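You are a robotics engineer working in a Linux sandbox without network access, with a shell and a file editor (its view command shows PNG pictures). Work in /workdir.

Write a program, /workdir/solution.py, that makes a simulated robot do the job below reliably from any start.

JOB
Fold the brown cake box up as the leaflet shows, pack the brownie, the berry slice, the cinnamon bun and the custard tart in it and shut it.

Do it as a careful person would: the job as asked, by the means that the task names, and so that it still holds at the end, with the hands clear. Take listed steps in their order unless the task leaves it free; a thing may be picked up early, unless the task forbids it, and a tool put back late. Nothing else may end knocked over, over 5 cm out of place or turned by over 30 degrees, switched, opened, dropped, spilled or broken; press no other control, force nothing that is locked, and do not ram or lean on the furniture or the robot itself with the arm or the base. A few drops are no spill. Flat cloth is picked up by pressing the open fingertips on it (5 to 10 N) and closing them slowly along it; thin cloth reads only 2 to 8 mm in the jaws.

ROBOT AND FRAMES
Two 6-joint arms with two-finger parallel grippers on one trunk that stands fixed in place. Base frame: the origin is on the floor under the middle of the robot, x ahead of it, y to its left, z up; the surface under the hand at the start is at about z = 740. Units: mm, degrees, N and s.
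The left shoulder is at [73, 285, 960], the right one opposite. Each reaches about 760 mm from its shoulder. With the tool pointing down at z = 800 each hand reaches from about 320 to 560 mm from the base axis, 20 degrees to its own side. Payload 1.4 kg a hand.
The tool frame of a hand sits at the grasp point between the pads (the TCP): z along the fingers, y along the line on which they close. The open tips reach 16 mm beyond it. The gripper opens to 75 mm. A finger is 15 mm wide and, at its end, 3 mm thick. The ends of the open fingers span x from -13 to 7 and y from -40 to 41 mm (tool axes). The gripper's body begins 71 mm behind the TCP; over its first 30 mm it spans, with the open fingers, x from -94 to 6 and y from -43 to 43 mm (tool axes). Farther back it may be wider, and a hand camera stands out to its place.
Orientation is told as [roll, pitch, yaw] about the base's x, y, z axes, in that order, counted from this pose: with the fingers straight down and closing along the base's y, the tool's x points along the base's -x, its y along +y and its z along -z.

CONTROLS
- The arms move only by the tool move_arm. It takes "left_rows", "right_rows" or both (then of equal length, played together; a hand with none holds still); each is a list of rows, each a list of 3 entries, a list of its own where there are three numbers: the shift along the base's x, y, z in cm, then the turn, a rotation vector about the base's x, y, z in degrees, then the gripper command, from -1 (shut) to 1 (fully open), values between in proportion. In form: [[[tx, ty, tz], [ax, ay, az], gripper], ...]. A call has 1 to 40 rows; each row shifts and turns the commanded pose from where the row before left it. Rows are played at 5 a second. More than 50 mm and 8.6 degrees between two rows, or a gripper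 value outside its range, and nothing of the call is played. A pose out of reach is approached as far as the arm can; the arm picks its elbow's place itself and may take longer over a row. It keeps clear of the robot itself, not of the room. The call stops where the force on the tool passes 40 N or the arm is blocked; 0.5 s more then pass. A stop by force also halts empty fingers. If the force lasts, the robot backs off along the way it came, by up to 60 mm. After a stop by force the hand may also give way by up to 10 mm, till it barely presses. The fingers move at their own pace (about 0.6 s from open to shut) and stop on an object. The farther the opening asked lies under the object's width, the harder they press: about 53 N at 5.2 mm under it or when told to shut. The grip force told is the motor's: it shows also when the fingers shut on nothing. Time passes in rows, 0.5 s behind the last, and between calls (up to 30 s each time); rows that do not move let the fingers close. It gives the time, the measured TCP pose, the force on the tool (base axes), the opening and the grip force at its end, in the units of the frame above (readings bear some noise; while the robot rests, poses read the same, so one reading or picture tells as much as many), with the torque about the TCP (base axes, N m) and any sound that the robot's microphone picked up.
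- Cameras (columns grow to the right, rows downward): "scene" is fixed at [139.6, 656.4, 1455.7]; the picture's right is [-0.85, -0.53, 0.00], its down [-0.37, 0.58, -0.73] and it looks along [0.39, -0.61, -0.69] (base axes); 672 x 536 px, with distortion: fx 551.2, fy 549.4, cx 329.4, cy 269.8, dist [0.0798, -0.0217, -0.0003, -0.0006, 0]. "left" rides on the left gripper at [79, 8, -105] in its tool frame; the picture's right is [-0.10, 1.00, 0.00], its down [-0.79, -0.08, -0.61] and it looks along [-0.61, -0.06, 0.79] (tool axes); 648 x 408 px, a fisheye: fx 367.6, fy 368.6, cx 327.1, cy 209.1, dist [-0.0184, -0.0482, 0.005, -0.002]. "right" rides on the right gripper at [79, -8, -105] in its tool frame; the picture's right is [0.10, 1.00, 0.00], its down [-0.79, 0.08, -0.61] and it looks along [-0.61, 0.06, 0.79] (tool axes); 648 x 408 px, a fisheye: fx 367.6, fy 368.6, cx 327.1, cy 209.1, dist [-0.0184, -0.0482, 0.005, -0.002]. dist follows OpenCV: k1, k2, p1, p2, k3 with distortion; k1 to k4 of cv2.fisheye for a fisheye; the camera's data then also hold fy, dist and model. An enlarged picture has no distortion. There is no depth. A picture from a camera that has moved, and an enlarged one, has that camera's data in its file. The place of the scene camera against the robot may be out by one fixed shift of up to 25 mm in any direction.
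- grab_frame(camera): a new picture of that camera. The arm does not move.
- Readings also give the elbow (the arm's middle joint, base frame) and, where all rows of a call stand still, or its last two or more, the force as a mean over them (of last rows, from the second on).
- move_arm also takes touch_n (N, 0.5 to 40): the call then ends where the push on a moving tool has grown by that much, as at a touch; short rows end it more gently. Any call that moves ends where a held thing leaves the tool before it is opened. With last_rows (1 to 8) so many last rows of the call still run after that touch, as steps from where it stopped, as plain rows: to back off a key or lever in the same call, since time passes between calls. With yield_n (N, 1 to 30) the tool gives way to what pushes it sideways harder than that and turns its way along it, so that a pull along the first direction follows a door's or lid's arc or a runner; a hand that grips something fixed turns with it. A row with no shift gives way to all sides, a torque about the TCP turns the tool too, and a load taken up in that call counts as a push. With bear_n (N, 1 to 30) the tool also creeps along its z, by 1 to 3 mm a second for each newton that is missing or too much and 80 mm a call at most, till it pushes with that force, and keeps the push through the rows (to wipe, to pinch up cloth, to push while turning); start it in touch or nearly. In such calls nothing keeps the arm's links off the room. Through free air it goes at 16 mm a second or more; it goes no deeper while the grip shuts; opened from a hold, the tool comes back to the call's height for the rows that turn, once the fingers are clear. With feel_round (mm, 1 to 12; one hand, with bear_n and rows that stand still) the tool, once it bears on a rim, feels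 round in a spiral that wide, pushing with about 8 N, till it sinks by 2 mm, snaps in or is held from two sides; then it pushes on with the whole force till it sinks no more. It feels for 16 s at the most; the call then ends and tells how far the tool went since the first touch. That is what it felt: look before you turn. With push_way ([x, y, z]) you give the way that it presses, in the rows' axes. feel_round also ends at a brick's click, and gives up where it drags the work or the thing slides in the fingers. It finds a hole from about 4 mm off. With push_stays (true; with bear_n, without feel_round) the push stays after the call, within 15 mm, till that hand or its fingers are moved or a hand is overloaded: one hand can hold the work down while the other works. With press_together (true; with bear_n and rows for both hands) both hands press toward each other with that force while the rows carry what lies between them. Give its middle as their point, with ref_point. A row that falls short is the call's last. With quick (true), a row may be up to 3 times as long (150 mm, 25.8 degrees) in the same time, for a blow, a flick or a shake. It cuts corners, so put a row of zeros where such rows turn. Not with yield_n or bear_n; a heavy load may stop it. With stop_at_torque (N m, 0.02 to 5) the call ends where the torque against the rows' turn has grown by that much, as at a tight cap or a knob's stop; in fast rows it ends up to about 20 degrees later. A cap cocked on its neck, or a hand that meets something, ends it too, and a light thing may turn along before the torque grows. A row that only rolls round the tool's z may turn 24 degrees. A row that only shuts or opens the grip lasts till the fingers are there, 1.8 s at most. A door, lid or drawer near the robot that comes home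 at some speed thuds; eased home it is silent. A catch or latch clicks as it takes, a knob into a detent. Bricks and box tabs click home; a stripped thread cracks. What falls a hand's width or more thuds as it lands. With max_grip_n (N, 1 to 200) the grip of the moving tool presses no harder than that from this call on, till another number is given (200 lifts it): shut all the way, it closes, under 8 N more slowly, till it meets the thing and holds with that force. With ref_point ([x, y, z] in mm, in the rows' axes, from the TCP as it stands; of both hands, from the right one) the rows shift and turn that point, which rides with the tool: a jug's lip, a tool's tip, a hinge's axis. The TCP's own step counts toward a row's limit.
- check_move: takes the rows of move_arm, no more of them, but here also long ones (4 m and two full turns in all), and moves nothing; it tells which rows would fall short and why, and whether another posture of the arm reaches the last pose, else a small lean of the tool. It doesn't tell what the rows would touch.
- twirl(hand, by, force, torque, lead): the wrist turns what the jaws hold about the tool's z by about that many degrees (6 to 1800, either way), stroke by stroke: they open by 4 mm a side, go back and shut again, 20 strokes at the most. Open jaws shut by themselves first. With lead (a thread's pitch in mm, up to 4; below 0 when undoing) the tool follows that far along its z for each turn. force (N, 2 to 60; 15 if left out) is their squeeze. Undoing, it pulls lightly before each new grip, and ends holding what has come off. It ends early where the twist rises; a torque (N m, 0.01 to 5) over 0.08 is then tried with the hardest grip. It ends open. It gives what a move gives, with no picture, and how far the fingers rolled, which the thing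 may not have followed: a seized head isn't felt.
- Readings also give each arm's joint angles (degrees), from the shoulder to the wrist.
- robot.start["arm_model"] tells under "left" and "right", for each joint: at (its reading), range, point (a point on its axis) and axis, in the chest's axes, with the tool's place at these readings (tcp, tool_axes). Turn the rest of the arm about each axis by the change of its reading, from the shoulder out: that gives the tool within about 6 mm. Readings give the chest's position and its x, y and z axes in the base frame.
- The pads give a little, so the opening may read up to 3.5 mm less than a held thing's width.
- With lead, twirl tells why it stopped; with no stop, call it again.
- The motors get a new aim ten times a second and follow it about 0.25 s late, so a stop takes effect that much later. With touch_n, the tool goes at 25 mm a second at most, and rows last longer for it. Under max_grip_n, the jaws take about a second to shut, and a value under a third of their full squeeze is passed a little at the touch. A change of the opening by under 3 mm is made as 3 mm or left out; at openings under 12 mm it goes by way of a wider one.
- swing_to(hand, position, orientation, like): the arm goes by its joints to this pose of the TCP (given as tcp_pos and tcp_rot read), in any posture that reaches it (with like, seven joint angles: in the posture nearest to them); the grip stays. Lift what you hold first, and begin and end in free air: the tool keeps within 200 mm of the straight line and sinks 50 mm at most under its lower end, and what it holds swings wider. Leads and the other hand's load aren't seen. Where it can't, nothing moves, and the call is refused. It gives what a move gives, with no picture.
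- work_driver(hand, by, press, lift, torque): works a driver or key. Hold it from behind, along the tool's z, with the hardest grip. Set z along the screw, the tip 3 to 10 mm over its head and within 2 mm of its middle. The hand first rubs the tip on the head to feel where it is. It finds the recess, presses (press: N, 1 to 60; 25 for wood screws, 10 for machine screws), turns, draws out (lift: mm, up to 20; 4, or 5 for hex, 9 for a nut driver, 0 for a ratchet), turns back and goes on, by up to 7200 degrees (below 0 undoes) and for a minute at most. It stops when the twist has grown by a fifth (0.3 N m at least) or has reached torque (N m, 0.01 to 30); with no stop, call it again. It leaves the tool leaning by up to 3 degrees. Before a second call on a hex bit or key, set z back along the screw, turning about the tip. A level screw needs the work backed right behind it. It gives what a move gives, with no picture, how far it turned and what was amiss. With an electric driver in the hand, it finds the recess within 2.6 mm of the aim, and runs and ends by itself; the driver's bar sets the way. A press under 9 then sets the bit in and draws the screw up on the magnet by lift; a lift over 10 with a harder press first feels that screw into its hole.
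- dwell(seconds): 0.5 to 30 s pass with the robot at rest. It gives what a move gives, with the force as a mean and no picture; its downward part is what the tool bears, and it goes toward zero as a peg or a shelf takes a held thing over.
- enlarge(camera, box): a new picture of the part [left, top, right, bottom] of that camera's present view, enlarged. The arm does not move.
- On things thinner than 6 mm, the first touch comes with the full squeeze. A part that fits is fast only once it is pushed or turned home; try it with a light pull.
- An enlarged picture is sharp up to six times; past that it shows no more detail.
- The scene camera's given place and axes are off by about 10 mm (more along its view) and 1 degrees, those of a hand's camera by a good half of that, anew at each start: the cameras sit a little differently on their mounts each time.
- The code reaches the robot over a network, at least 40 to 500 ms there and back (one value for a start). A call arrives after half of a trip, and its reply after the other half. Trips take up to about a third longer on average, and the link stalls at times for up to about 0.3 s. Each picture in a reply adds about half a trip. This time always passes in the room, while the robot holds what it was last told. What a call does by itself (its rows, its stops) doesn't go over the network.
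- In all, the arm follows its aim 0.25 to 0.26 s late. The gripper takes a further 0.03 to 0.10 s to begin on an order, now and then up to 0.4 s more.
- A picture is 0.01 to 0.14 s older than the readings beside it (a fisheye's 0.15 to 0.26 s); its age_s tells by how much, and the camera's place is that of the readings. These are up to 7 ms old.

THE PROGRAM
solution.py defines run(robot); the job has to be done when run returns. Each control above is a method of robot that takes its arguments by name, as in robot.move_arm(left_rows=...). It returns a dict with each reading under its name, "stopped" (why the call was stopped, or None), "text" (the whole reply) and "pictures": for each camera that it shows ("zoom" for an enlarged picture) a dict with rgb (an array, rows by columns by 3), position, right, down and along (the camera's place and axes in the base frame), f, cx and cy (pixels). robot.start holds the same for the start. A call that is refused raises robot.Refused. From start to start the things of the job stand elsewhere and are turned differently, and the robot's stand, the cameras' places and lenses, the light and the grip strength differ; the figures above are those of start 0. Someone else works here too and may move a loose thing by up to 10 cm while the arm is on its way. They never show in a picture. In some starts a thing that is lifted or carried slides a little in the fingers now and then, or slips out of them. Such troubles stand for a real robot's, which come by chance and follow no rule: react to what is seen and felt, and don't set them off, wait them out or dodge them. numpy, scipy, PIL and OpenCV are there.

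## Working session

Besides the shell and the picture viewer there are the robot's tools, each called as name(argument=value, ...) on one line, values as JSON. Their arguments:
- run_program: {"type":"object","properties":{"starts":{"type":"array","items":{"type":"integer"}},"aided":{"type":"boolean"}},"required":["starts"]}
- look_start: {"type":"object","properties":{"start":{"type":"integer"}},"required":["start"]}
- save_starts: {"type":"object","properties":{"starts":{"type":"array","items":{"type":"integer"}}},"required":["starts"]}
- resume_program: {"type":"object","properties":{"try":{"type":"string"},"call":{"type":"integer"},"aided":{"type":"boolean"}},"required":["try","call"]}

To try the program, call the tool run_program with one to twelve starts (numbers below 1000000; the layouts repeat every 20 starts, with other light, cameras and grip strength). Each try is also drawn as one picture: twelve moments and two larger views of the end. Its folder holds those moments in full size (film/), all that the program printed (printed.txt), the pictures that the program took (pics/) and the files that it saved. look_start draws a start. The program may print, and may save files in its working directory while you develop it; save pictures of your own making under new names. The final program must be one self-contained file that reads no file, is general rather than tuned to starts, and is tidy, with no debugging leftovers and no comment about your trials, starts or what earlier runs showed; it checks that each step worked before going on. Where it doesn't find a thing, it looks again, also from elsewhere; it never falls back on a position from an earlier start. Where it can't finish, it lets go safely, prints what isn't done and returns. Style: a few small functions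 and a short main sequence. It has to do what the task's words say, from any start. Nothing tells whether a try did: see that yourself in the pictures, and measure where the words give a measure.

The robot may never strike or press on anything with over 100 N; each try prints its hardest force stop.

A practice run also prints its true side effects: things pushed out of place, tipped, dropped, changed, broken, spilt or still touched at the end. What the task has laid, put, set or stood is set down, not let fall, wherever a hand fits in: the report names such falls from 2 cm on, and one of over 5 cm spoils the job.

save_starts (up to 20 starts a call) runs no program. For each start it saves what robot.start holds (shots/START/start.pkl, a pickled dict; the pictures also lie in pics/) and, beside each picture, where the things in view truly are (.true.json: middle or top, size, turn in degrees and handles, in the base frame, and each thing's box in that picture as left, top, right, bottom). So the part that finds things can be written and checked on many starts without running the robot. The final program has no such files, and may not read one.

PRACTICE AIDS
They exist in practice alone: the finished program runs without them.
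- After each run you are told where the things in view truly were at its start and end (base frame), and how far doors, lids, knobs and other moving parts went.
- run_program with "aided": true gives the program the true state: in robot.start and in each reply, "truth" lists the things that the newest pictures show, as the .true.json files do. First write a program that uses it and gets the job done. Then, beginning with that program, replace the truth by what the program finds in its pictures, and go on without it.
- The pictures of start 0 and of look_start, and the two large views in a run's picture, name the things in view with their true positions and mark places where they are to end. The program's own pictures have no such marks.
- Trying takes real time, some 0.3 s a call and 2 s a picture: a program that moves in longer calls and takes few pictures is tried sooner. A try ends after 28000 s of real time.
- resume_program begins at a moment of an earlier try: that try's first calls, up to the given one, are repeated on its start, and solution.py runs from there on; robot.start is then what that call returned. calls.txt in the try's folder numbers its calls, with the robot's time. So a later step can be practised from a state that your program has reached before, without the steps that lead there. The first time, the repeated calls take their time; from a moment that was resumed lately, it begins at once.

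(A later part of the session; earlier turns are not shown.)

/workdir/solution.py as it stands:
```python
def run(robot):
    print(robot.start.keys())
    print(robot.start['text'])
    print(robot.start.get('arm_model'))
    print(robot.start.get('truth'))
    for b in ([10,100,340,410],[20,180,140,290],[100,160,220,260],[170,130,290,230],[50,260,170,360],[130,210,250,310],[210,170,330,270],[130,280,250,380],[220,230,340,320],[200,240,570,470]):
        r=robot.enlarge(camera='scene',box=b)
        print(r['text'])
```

View /workdir/tmp/all0.png

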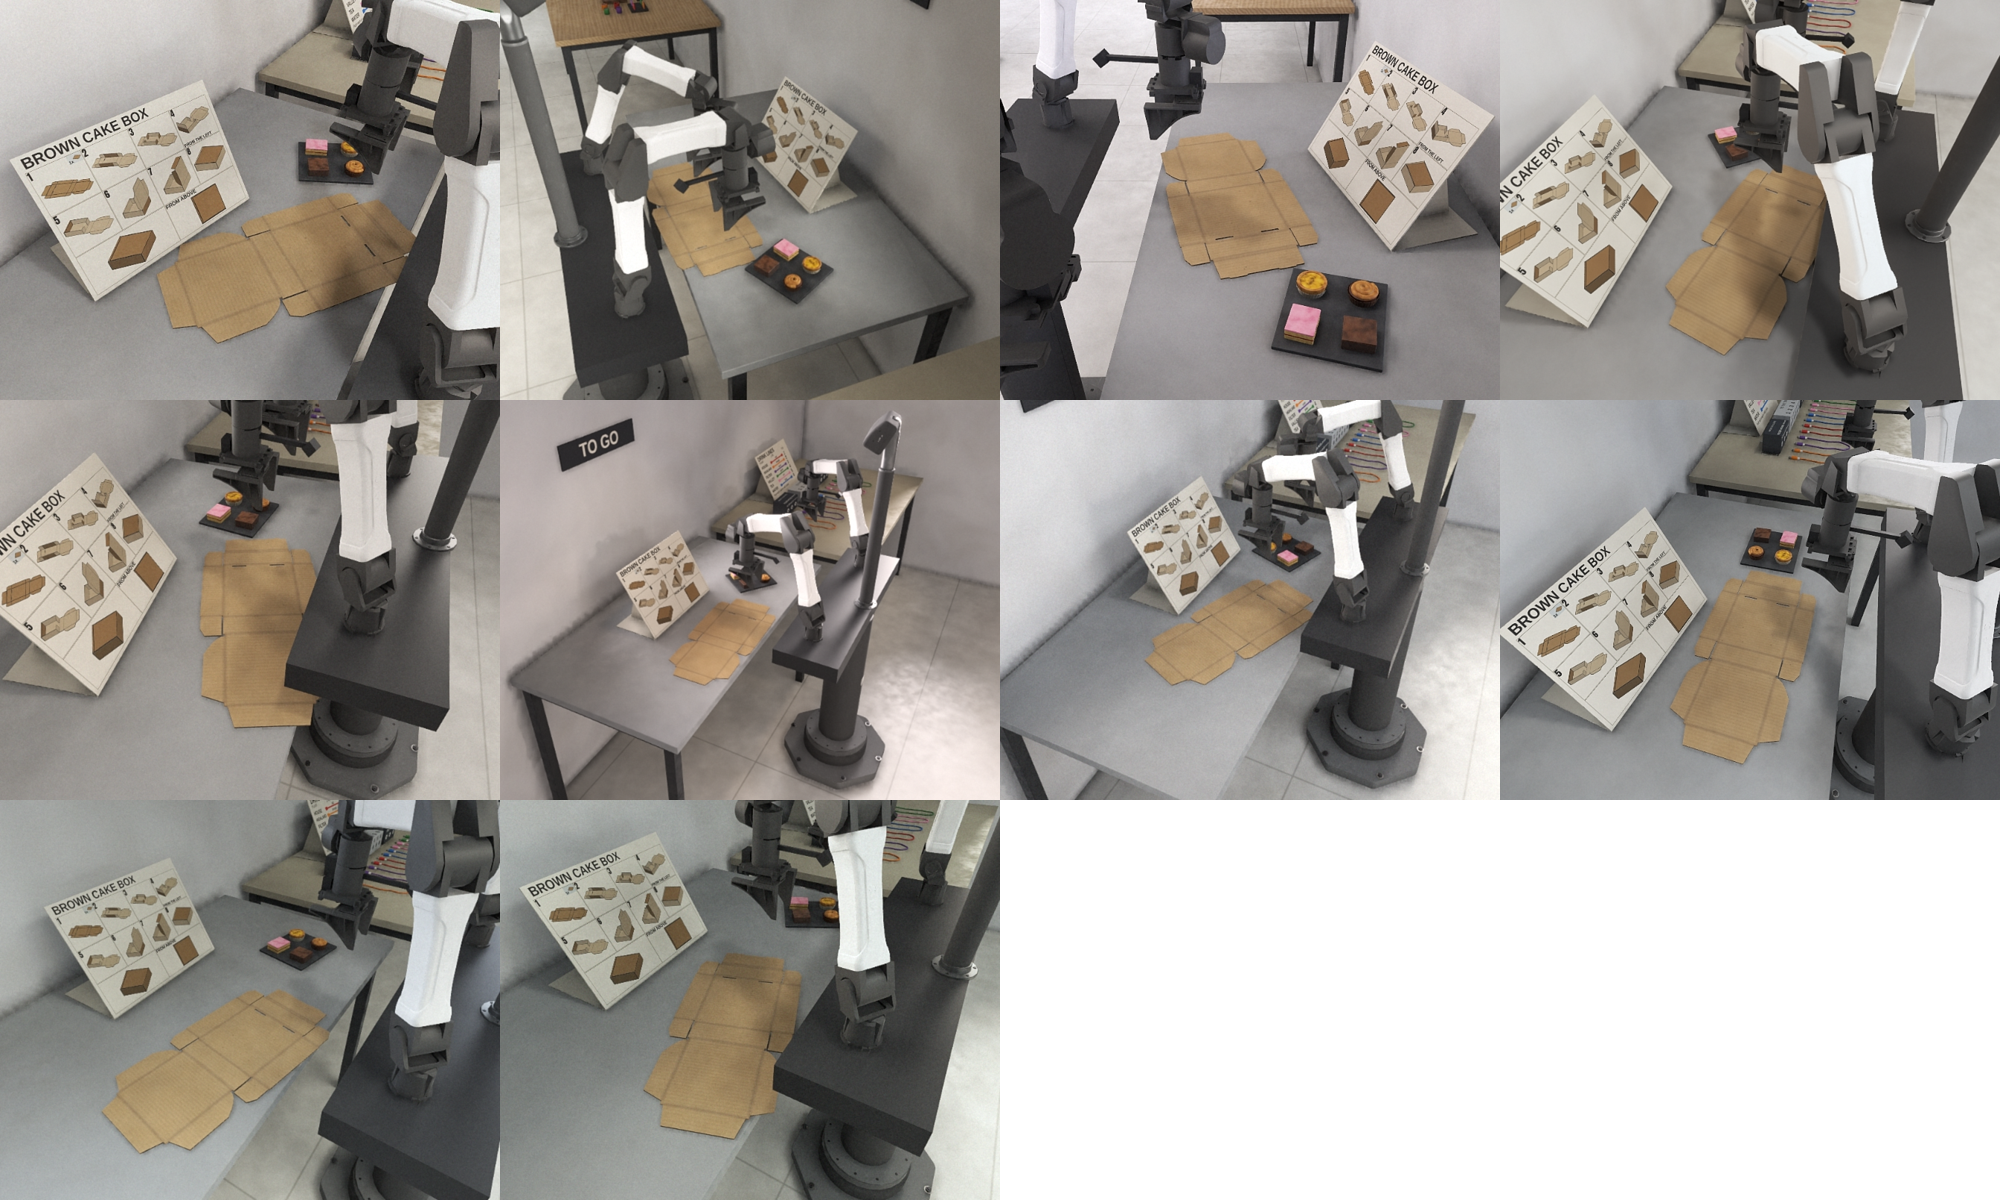

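View /workdir/tmp/all1.png

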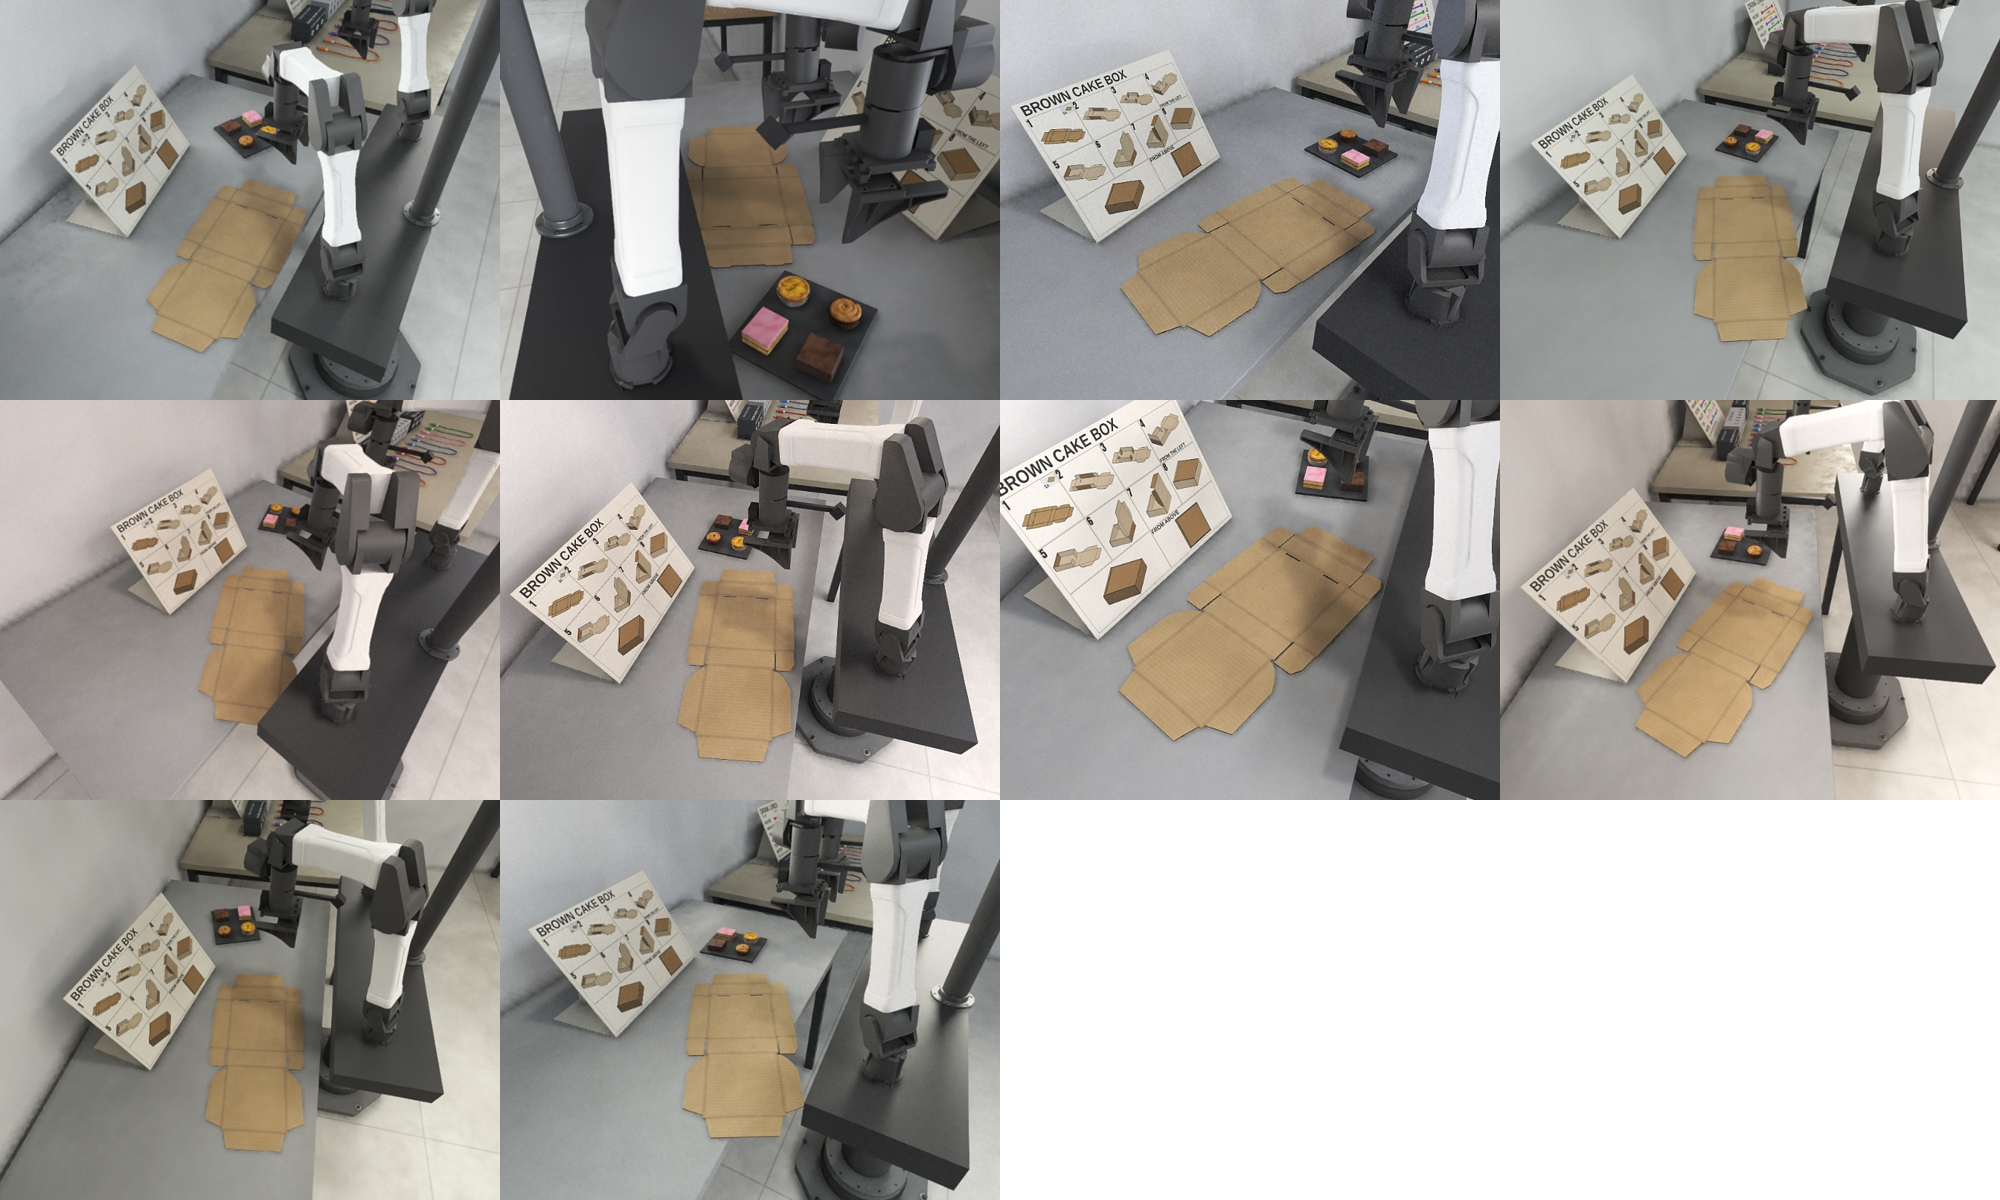

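```bash
cd /workdir; cat > tmp/geo.py <<'E'
import json,numpy as np,collections
D=collections.defaultdict(lambda:collections.defaultdict(list))
for i in range(20):
    th={}
    for c in('scene','left','right'):
        for x in json.load(open(f'shots/{i}/pics/000_{c}.true.json'))['things']: th[x['name']]=x
    b=th['brown cake box'];c=np.array(b['centre'])
    # refine the turn from the far parts
    a=np.radians(b['yaw'])
    ds=[np.array(th[n]['centre'])-c for n in('brown cake box inner wall','brown cake box wall top','brown cake box front wall') if n in th]
    d=-np.sum(ds,0); a=np.arctan2(-d[0],d[1])
    R=np.array([[np.cos(a),-np.sin(a),0],[np.sin(a),np.cos(a),0],[0,0,1]])
    for n,x in th.items():
        for k in('centre','pivot','top'):
            if k in x and 'box' in n: D[n][k].append((np.array(x[k])-c)@R)
        if 'axis' in x: D[n]['axis'].append(np.array(x['axis'])@R); D[n]['so'].append(x['shut_open']); D[n]['now'].append([x['now']])
        for j,h in enumerate(x.get('handles',[])): D[n][f'h{j}'].append((np.array(h)-c)@R)
for n in D:
    print(n,{k:(np.round(np.mean(v,0),1).tolist(),len(v)) for k,v in D[n].items()})
E
python3 tmp/geo.py; python3 -c "
import pickle
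for i in range(20):
    s=pickle.load(open(f'shots/{i}/start.pkl','rb'))
    print(i,[(c,s['pictures'][c]['rgb'].shape[:2],s['pictures'][c]['f'],s['pictures'][c].get('model')) for c in s['pictures']])
print({k:v for k,v in s['pictures']['left'].items() if k!='rgb'})
"
```

```text
brown cake box {'centre': ([0.0, 0.0, 0.0], 20)}
brown cake box inside {'top': ([0.0, 1.8, 2.0], 20)}
brown cake box front wall {'centre': ([0.1, -117.3, 0.0], 20), 'pivot': ([-0.0, -91.5, 0.0], 20), 'axis': ([-1.0, 0.0, 0.0], 20), 'so': ([90.0, 0.0], 20), 'now': ([0.0], 20)}
brown cake box wall top {'centre': ([-0.1, -146.2, 0.0], 20), 'pivot': ([-0.1, -142.4, 0.0], 20), 'axis': ([-1.0, 0.0, 0.0], 20), 'so': ([90.0, 0.0], 20), 'now': ([0.0], 20)}
brown cake box inner wall {'centre': ([-0.0, -174.5, 0.0], 19), 'pivot': ([-0.0, -149.3, 0.0], 19), 'axis': ([-1.0, 0.0, 0.0], 19), 'so': ([90.0, 0.0], 19), 'now': ([0.0], 19), 'h0': ([-0.0, -191.6, 0.0], 19)}
brown cake box left front ear {'centre': ([-112.0, -117.4, 0.0], 20), 'pivot': ([-112.8, -88.1, 0.0], 20), 'axis': ([-1.0, 0.0, 0.0], 20), 'so': ([90.0, 0.0], 20), 'now': ([0.0], 20), 'h0': ([-101.9, -140.1, 0.0], 20)}
brown cake box left side {'centre': ([-112.1, 0.1, 0.0], 20), 'pivot': ([-86.4, 0.1, 0.0], 20), 'axis': ([0.0, 1.0, 0.0], 20), 'so': ([90.0, 0.0], 20), 'now': ([0.0], 20)}
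brown cake box right front ear {'centre': ([112.1, -117.5, 0.0], 17), 'pivot': ([112.7, -88.3, 0.0], 17), 'axis': ([-1.0, 0.0, 0.0], 17), 'so': ([90.0, 0.0], 17), 'now': ([0.0], 17), 'h0': ([107.6, -140.2, 0.0], 17)}
brown cake box right side {'centre': ([112.2, -0.1, 0.0], 20), 'pivot': ([86.7, 0.1, 0.0], 20), 'axis': ([-0.0, -1.0, 0.0], 20), 'so': ([90.0, 0.0], 20), 'now': ([0.0], 20)}
brown cake box back wall {'centre': ([0.2, 117.3, 0.0], 20), 'pivot': ([0.3, 91.8, 0.0], 20), 'axis': ([1.0, -0.0, 0.0], 20), 'so': ([90.0, 0.0], 20), 'now': ([0.0], 20)}
brown cake box left back ear {'centre': ([-111.7, 116.8, 0.0], 18), 'pivot': ([-112.6, 88.4, 0.0], 18), 'axis': ([1.0, -0.0, 0.0], 18), 'so': ([90.0, 0.0], 18), 'now': ([0.0], 18), 'h0': ([-101.5, 139.0, 0.0], 18)}
brown cake box right back ear {'centre': ([112.3, 116.9, 0.0], 7), 'pivot': ([112.9, 88.5, 0.0], 7), 'axis': ([1.0, -0.0, 0.0], 7), 'so': ([90.0, 0.0], 7), 'now': ([0.0], 7), 'h0': ([108.0, 138.8, 0.0], 7)}
brown cake box lid {'centre': ([0.0, 229.3, 0.0], 4), 'pivot': ([0.2, 142.6, 0.0], 4), 'axis': ([1.0, 0.0, 0.0], 4), 'so': ([90.0, 0.0], 4), 'now': ([0.0], 4)}
brown cake box left lid wing {'centre': ([-101.8, 232.7, 0.0], 6), 'pivot': ([-82.1, 229.4, 0.0], 6), 'axis': ([0.0, 1.0, 0.0], 6), 'so': ([90.0, 0.0], 6), 'now': ([0.0], 6), 'h0': ([-116.9, 244.5, 0.0], 6)}
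0 [('scene', (536, 672), 551.2, 'radial'), ('right', (408, 648), 367.6, 'fisheye'), ('left', (408, 648), 367.6, 'fisheye')]
1 [('scene', (536, 672), 718.3, 'radial'), ('right', (408, 648), 367.6, 'fisheye'), ('left', (408, 648), 367.6, 'fisheye')]
2 [('scene', (536, 672), 718.3, 'radial'), ('right', (408, 648), 367.6, 'fisheye'), ('left', (408, 648), 367.6, 'fisheye')]
3 [('scene', (536, 672), 502.8, 'radial'), ('right', (408, 648), 367.6, 'fisheye'), ('left', (408, 648), 367.6, 'fisheye')]
4 [('scene', (536, 672), 549.2, 'radial'), ('right', (408, 648), 367.6, 'fisheye'), ('left', (408, 648), 367.6, 'fisheye')]
5 [('scene', (536, 672), 718.3, 'radial'), ('right', (408, 648), 367.6, 'fisheye'), ('left', (408, 648), 367.6, 'fisheye')]
6 [('scene', (536, 672), 718.3, 'radial'), ('right', (408, 648), 367.6, 'fisheye'), ('left', (408, 648), 367.6, 'fisheye')]
7 [('scene', (536, 672), 483.3, 'radial'), ('right', (408, 648), 367.6, 'fisheye'), ('left', (408, 648), 367.6, 'fisheye')]
8 [('scene', (536, 672), 534.5, 'radial'), ('right', (408, 648), 367.6, 'fisheye'), ('left', (408, 648), 367.6, 'fisheye')]
9 [('scene', (536, 672), 531.1, 'radial'), ('right', (408, 648), 367.6, 'fisheye'), ('left', (408, 648), 367.6, 'fisheye')]
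10 [('scene', (536, 672), 650.2, 'radial'), ('right', (408, 648), 367.6, 'fisheye'), ('left', (408, 648), 367.6, 'fisheye')]
11 [('scene', (536, 672), 623.0, 'radial'), ('right', (408, 648), 367.6, 'fisheye'), ('left', (408, 648), 367.6, 'fisheye')]
12 [('scene', (536, 672), 563.2, 'radial'), ('right', (408, 648), 367.6, 'fisheye'), ('left', (408, 648), 367.6, 'fisheye')]
13 [('scene', (536, 672), 464.3, 'radial'), ('right', (408, 648), 367.6, 'fisheye'), ('left', (408, 648), 367.6, 'fisheye')]
14 [('scene', (536, 672), 427.3, 'radial'), ('right', (408, 648), 367.6, 'fisheye'), ('left', (408, 648), 367.6, 'fisheye')]
15 [('scene', (536, 672), 461.2, 'radial'), ('right', (408, 648), 367.6, 'fisheye'), ('left', (408, 648), 367.6, 'fisheye')]
16 [('scene', (536, 672), 639.2, 'radial'), ('right', (408, 648), 367.6, 'fisheye'), ('left', (408, 648), 367.6, 'fisheye')]
17 [('scene', (536, 672), 480.7, 'radial'), ('right', (408, 648), 367.6, 'fisheye'), ('left', (408, 648), 367.6, 'fisheye')]
18 [('scene', (536, 672), 438.2, 'radial'), ('right', (408, 648), 367.6, 'fisheye'), ('left', (408, 648), 367.6, 'fisheye')]
19 [('scene', (536, 672), 479.9, 'radial'), ('right', (408, 648), 367.6, 'fisheye'), ('left', (408, 648), 367.6, 'fisheye')]
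{'position': array([ 180.8,   91.5, 1122.6]), 'right': array([ 0.1063,  0.9943, -0.0109]), 'down': array([ 0.7864, -0.0773,  0.6129]), 'along': array([ 0.6085, -0.0737, -0.7901]), 'f': 367.6, 'cx': 327.1, 'cy': 209.1, 'fy': 368.6, 'dist': array([-0.0184, -0.0482,  0.005 , -0.002 ]), 'model': 'fisheye', 'age_s': 0.186}
```

```bash
cd /workdir; mkdir -p dev; cat > dev/base.py <<'E'
import numpy as np, cv2, time
from scipy.spatial.transform import Rotation as Rot
DOWN = np.diag([-1.0, 1.0, -1.0])
def rpy2R(rpy): return Rot.from_euler('xyz', rpy, degrees=True).as_matrix() @ DOWN
def R2rpy(R): return Rot.from_matrix(R @ DOWN).as_euler('xyz', degrees=True)
def project(pic, P):
    q = (np.atleast_2d(P) - pic['position']) @ np.array([pic['right'], pic['down'], pic['along']]).T
    x, y = q[:, 0] / q[:, 2], q[:, 1] / q[:, 2]
    d = pic.get('dist')
    if pic.get('model') == 'fisheye':
        r = np.hypot(q[:, 0], q[:, 1]) + 1e-9
        t = np.arctan2(r, q[:, 2])
        td = t * (1 + d[0] * t**2 + d[1] * t**4 + d[2] * t**6 + d[3] * t**8)
        x, y = td * q[:, 0] / r, td * q[:, 1] / r
    elif d is not None:
        r2 = x * x + y * y
        k = 1 + d[0] * r2 + d[1] * r2**2 + d[4] * r2**3
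        x, y = x * k + 2 * d[2] * x * y + d[3] * (r2 + 2 * x * x), y * k + d[2] * (r2 + 2 * y * y) + 2 * d[3] * x * y
    return np.c_[pic['f'] * x + pic['cx'], pic.get('fy', pic['f']) * y + pic['cy']]
class Rig:
    def __init__(s, robot):
        s.r = robot; s.last = robot.start
        s.cmd = {h: [np.array(s.last[h + '_tcp_pos'], float), rpy2R(s.last[h + '_tcp_rot']), s.last[h+'_width']/37.5-1] for h in ('left', 'right')}
    def go(s, hand, p=None, R=None, g=None, step=40, hold=0, **kw):
        p0, R0, g0 = s.cmd[hand]
        p = p0 if p is None else np.array(p, float); R = R0 if R is None else R; g = g0 if g is None else g
        g=float(np.clip(g,-1,1))
        rv = Rot.from_matrix(R @ R0.T).as_rotvec(degrees=True)
        n = int(max(1, np.ceil(np.linalg.norm(p - p0) / step), np.ceil(np.linalg.norm(rv) / 8)))
        rows = [[((p - p0) / n / 10).tolist(), (rv / n).tolist(), g]] * n + [[[0,0,0],[0,0,0],g]]*hold
        s.last = s.r.move_arm(**{hand + '_rows': rows}, **kw)
        s.cmd[hand] = [p, R, g]
        return s.last
E
cat > dev/e1.py <<'E'
def run(robot):
    rig=Rig(robot)
    sc=robot.start['pictures']['scene']
    def zoom(P,w=60):
        u,v=project(sc,P)[0]
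        return robot.enlarge(camera='scene',box=[int(u-w),int(v-w*.8),int(u+w),int(v+w*.8)])
    r=rig.go('left',[330,330,1050]); print(r['text'],r['pictures'].keys())
    for c in ([430,-30,741],[560,0,741],[380,250,741],[520,280,741],[340,420,741],[460,450,741]): zoom(c,75)
    for yaw,g in ((0,1),(0,-1),(90,-1),(90,1),(45,0)):
        r=rig.go('right',[480,-200,900],rpy2R([0,0,yaw]),g,hold=3); print(r['text'],r['pictures'].keys())
        zoom(np.array(r['right_tcp_pos'])+[0,0,50],110)
        zoom(np.array(r['right_tcp_pos'])+[0,0,15],55)
        robot.grab_frame(camera='right')
E
cat dev/base.py dev/e1.py > solution.py
```

```text
(no output)
```

run_program(starts=[2], aided=true)

```text
start 2: the program ran to its end; ended at 22 s after 27 calls; force stops 0; side effects: none; picture: runs/003_start2/film.png
truly, at the start (base frame, mm): brown cake box middle [469.0, 113.0, 741.0], turned 15.0 degrees; brownie middle [667.0, -244.0, 759.0], turned 168.0 degrees; brown cake box inside top [469.0, 115.0, 743.0], turned 15.0 degrees; berry slice middle [581.0, -222.0, 759.0], turned 162.0 degrees; cinnamon bun middle [690.0, -153.0, 761.0], turned -175.0 degrees; custard tart middle [604.0, -132.0, 759.0], turned 165.0 degrees; brown cake box left side middle [361.0, 84.0, 741.0], turned to 0.0 degrees (shut 90.0, open 0.0); brown cake box left back ear middle [331.0, 196.0, 741.0], turned to 0.0 degrees (shut 90.0, open 0.0); brown cake box left front ear middle [392.0, -30.0, 741.0], turned to -0.0 degrees (shut 90.0, open 0.0); brown cake box back wall middle [438.0, 226.0, 741.0], turned to -0.0 degrees (shut 90.0, open 0.0); brown cake box left lid wing middle [310.0, 311.0, 741.0], turned to 0.0 degrees (shut 90.0, open 0.0); brown cake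 box front wall middle [500.0, 0.0, 741.0], turned to -0.0 degrees (shut 90.0, open 0.0); brown cake box wall top middle [508.0, -28.0, 741.0], turned to -0.0 degrees (shut 90.0, open 0.0); brown cake box lid middle [409.0, 334.0, 741.0], turned to 0.0 degrees (shut 90.0, open 0.0); brown cake box inner wall middle [515.0, -55.0, 741.0], turned to 0.0 degrees (shut 90.0, open 0.0); brown cake box right side middle [578.0, 143.0, 741.0], turned to 0.0 degrees (shut 90.0, open 0.0)
truly, at the end (base frame, mm): brown cake box middle [469.0, 113.0, 741.0], turned 15.0 degrees; brownie middle [667.0, -244.0, 759.0], turned 168.0 degrees; brown cake box inside top [469.0, 115.0, 743.0], turned 15.0 degrees; berry slice middle [581.0, -222.0, 759.0], turned 162.0 degrees; cinnamon bun middle [690.0, -153.0, 761.0], turned -175.0 degrees; custard tart middle [604.0, -132.0, 759.0], turned 165.0 degrees; brown cake box inner wall middle [515.0, -55.0, 741.0], turned to 0.0 degrees (shut 90.0, open 0.0); serving slate middle [635.0, -188.0, 744.0], turned 165.0 degrees; brown cake box wall top middle [508.0, -28.0, 741.0], turned to -0.0 degrees (shut 90.0, open 0.0); brown cake box left front ear middle [392.0, -30.0, 741.0], turned to -0.0 degrees (shut 90.0, open 0.0); brown cake box front wall middle [500.0, 0.0, 741.0], turned to -0.0 degrees (shut 90.0, open 0.0); brown cake box left lid wing middle [310.0, 311.0, 741.0], turned to 0.0 degrees (shut 90.0, open 0.0); brown cake box lid middle [409.0, 334.0, 741.0], turned to 0.0 degrees (shut 90.0, open 0.0); brown cake box right front ear middle [608.0, 29.0, 741.0], turned to -0.0 degrees (shut 90.0, open 0.0); brown cake box left back ear middle [331.0, 196.0, 741.0], turned to 0.0 degrees (shut 90.0, open 0.0); brown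 cake box back wall middle [438.0, 226.0, 741.0], turned to -0.0 degrees (shut 90.0, open 0.0)
truly, parts that move: brown cake box left side turns from 90 (shut) to 0 (open) degrees: 0 at the start, 0 to 0 on the way, 0 at the end; brown cake box left back ear turns from 90 (shut) to 0 (open) degrees: 0 at the start, 0 to 0 on the way, 0 at the end; brown cake box left front ear turns from 90 (shut) to 0 (open) degrees: -0 at the start, -0 to -0 on the way, -0 at the end; brown cake box back wall turns from 90 (shut) to 0 (open) degrees: -0 at the start, -0 to -0 on the way, -0 at the end; brown cake box left lid wing turns from 90 (shut) to 0 (open) degrees: 0 at the start, 0 to 0 on the way, 0 at the end; brown cake box front wall turns from 90 (shut) to 0 (open) degrees: -0 at the start, -0 to -0 on the way, -0 at the end; brown cake box wall top turns from 90 (shut) to 0 (open) degrees: -0 at the start, -0 to -0 on the way, -0 at the end; brown cake box lid turns from 90 (shut) to 0 (open) degrees: 0 at the start, 0 to 0 on the way, 0 at the end
 [0.0, 1.0, 0.0], [0.0, 0.0, 1.0]] dict_keys([])
clock: 14.7
left_tcp_pos: [330.2, 292.9, 1030.6]
left_tcp_rot: [-0.1, -0.3, 0.1]
left_ft_force: [-0.6, 0.5, 1.0]
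left_mean force: [-0.4, 0.0, -0.04]
left_moment: [0.05, -0.05, 0.01]
left_width: 75.1
left_gripper_force: 0.1
left_joint angles: [1.2, 10.0, 0.0, 82.1, 87.6, 89.9, 1.3]
left_elbow: [125.9, 299.0, 1220.0]
right_tcp_pos: [479.9, -200.0, 900.5]
right_tcp_rot: [0.0, -0.1, 89.7]
right_ft_force: [-1.8, -0.7, -1.0]
right_mean force: [-0.22, -0.05, -0.19]
right_moment: [0.01, 0.01, 0.03]
right_width: 0.0
right_gripper_force: 38.9
right_joint angles: [18.9, 40.8, 0.0, 67.3, 71.9, 89.9, -70.9]
right_elbow: [242.1, -238.0, 1159.8]
right joints allow a turn about the tool's z of: [200.0, -40.0]
chest position: [-0.2, -0.1, 960.0]
chest axes: [[1.0, 0.0, 0.0], [0.0, 1.0, 0.0], [0.0, 0.0, 1.0]] dict_keys([])
clock: 17.6
left_tcp_pos: [330.2, 292.9, 1030.6]
left_tcp_rot: [-0.1, -0.3, 0.1]
left_ft_force: [-1.6, 0.2, -0.3]
left_mean force: [-0.32, 0.01, -0.44]
left_moment: [0.03, 0.0, -0.01]
left_width: 75.1
left_gripper_force: 0.1
left_joint angles: [1.2, 10.0, 0.0, 82.1, 87.6, 89.9, 1.3]
left_elbow: [125.9, 299.0, 1220.0]
right_tcp_pos: [479.9, -200.2, 900.4]
right_tcp_rot: [0.1, -0.1, 89.9]
right_ft_force: [0.6, 0.6, 1.2]
right_mean force: [0.79, 0.01, 0.34]
right_moment: [-0.01, 0.0, 0.0]
right_width: 75.1
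right_gripper_force: 0.0
right_joint angles: [18.8, 40.8, 0.0, 67.4, 71.9, 89.9, -71.0]
right_elbow: [242.1, -238.0, 1159.8]
right joints allow a turn about the tool's z of: [200.0, -40.0]
chest position: [-0.2, -0.1, 960.0]
chest axes: [[1.0, 0.0, 0.0], [0.0, 1.0, 0.0], [0.0, 0.0, 1.0]] dict_keys([])
clock: 21.1
left_tcp_pos: [330.2, 292.9, 1030.6]
left_tcp_rot: [-0.1, -0.3, 0.1]
left_ft_force: [-0.8, -0.2, -0.9]
left_mean force: [-0.65, -0.06, -0.28]
left_moment: [0.0, -0.03, 0.01]
left_width: 75.1
left_gripper_force: 0.0
left_joint angles: [1.2, 10.0, 0.0, 82.1, 87.6, 89.9, 1.3]
left_elbow: [125.9, 299.0, 1220.0]
right_tcp_pos: [481.2, -200.7, 901.1]
right_tcp_rot: [0.0, -0.2, 45.4]
right_ft_force: [-1.6, -0.4, -0.6]
right_mean force: [-3.06, -0.51, -0.41]
right_moment: [-0.01, -0.02, 0.0]
right_width: 38.1
right_gripper_force: 0.1
right_joint angles: [16.1, 48.4, 0.0, 53.9, 77.5, 89.9, -29.3]
right_elbow: [269.1, -239.8, 1135.1]
right joints allow a turn about the tool's z of: [150.0, -90.0]
chest position: [-0.2, -0.1, 960.0]
chest axes: [[1.0, 0.0, 0.0], [0.0, 1.0, 0.0], [0.0, 0.0, 1.0]] dict_keys([])
```

```bash
cd /workdir; ls runs/003_start2/pics | grep png | tr '\n' ' '; cat > dev/mont.py <<'E'
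import sys
from PIL import Image, ImageDraw
def mont(files,out,cols=3,w=660):
    ims=[Image.open(f).convert('RGB') for f in files]
    ims=[i.resize((w,int(i.size[1]*w/i.size[0])),Image.LANCZOS) for i in ims]
    h=max(i.size[1] for i in ims)
    W=Image.new('RGB',(cols*w,h*((len(ims)+cols-1)//cols)),'white')
    for j,i in enumerate(ims):
        ImageDraw.Draw(i).text((3,3),files[j].split('/')[-1],fill=(255,0,0)); W.paste(i,((j%cols)*w,(j//cols)*h))
    W.save(out)
if __name__=='__main__':
    mont(sys.argv[4:],sys.argv[1],int(sys.argv[2]),int(sys.argv[3]))
E
P=runs/003_start2/pics; python3 dev/mont.py tmp/a.png 3 660 $P/00[1-6]_zoom.png; python3 dev/mont.py tmp/b.png 3 660 $(ls $P/*.png | tail -15 | head -9); grep -n "fell\|short\|stopp" runs/003_start2/printed.txt | head; head -30 runs/003_start2/printed.txt; head -5 runs/003_start2/calls.txt
```

```text
000_left.png 000_right.png 000_scene.png 002_zoom.png 003_zoom.png 004_zoom.png 005_zoom.png 006_zoom.png 007_zoom.png 010_zoom.png 011_zoom.png 012_right.png 014_zoom.png 015_zoom.png 016_right.png 019_zoom.png 020_zoom.png 021_right.png 023_zoom.png 024_zoom.png 025_right.png 028_zoom.png 029_zoom.png 030_right.png 10:left hand out of reach, approached as far as the arm can: row 6 (row 6: joint 4 at its end (1 is at the shoulder); short by 6.0 mm and 0.0 degrees)
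clock: 1.9
left_tcp_pos: [330.2, 293.0, 1030.6]
left_tcp_rot: [-0.1, -0.4, 0.1]
left_ft_force: [-0.9, -0.2, -0.9]
left_moment: [0.04, 0.01, 0.04]
left_width: 75.1
left_gripper_force: 0.0
left_joint angles: [1.2, 10.0, 0.0, 82.1, 87.6, 89.9, 1.3]
left_elbow: [125.9, 299.0, 1220.0]
left hand out of reach, approached as far as the arm can: row 6 (row 6: joint 4 at its end (1 is at the shoulder); short by 6.0 mm and 0.0 degrees)
right_tcp_pos: [243.1, -481.6, 1006.1]
right_tcp_rot: [-0.6, 0.1, -0.2]
right_ft_force: [-0.7, 1.0, -0.6]
right_moment: [0.02, 0.0, -0.01]
right_width: 75.1
right_gripper_force: 0.1
right_joint angles: [-38.3, 4.0, 0.0, 94.6, 81.2, 90.5, -38.1]
right_elbow: [89.9, -324.1, 1223.0]
left joints allow a turn about the tool's z of: [120.0, -120.0]
chest position: [-0.2, -0.1, 960.0]
chest axes: [[1.0, 0.0, 0.0], [0.0, 1.0, 0.0], [0.0, 0.0, 1.0]] dict_keys([])
clock: 7.2
left_tcp_pos: [330.2, 292.9, 1030.6]
left_tcp_rot: [-0.1, -0.3, 0.1]
left_ft_force: [-1.0, 0.8, -0.1]
left_mean force: [-0.53, 0.02, -0.06]
left_moment: [-0.01, -0.03, 0.02]
left_width: 75.1
left_gripper_force: 0.1
left_joint angles: [1.2, 10.0, 0.0, 82.1, 87.6, 89.9, 1.3]
1 1.9 s move_arm
2 2.1 s enlarge
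3 2.4 s enlarge
4 2.7 s enlarge
5 3.1 s enlarge
```

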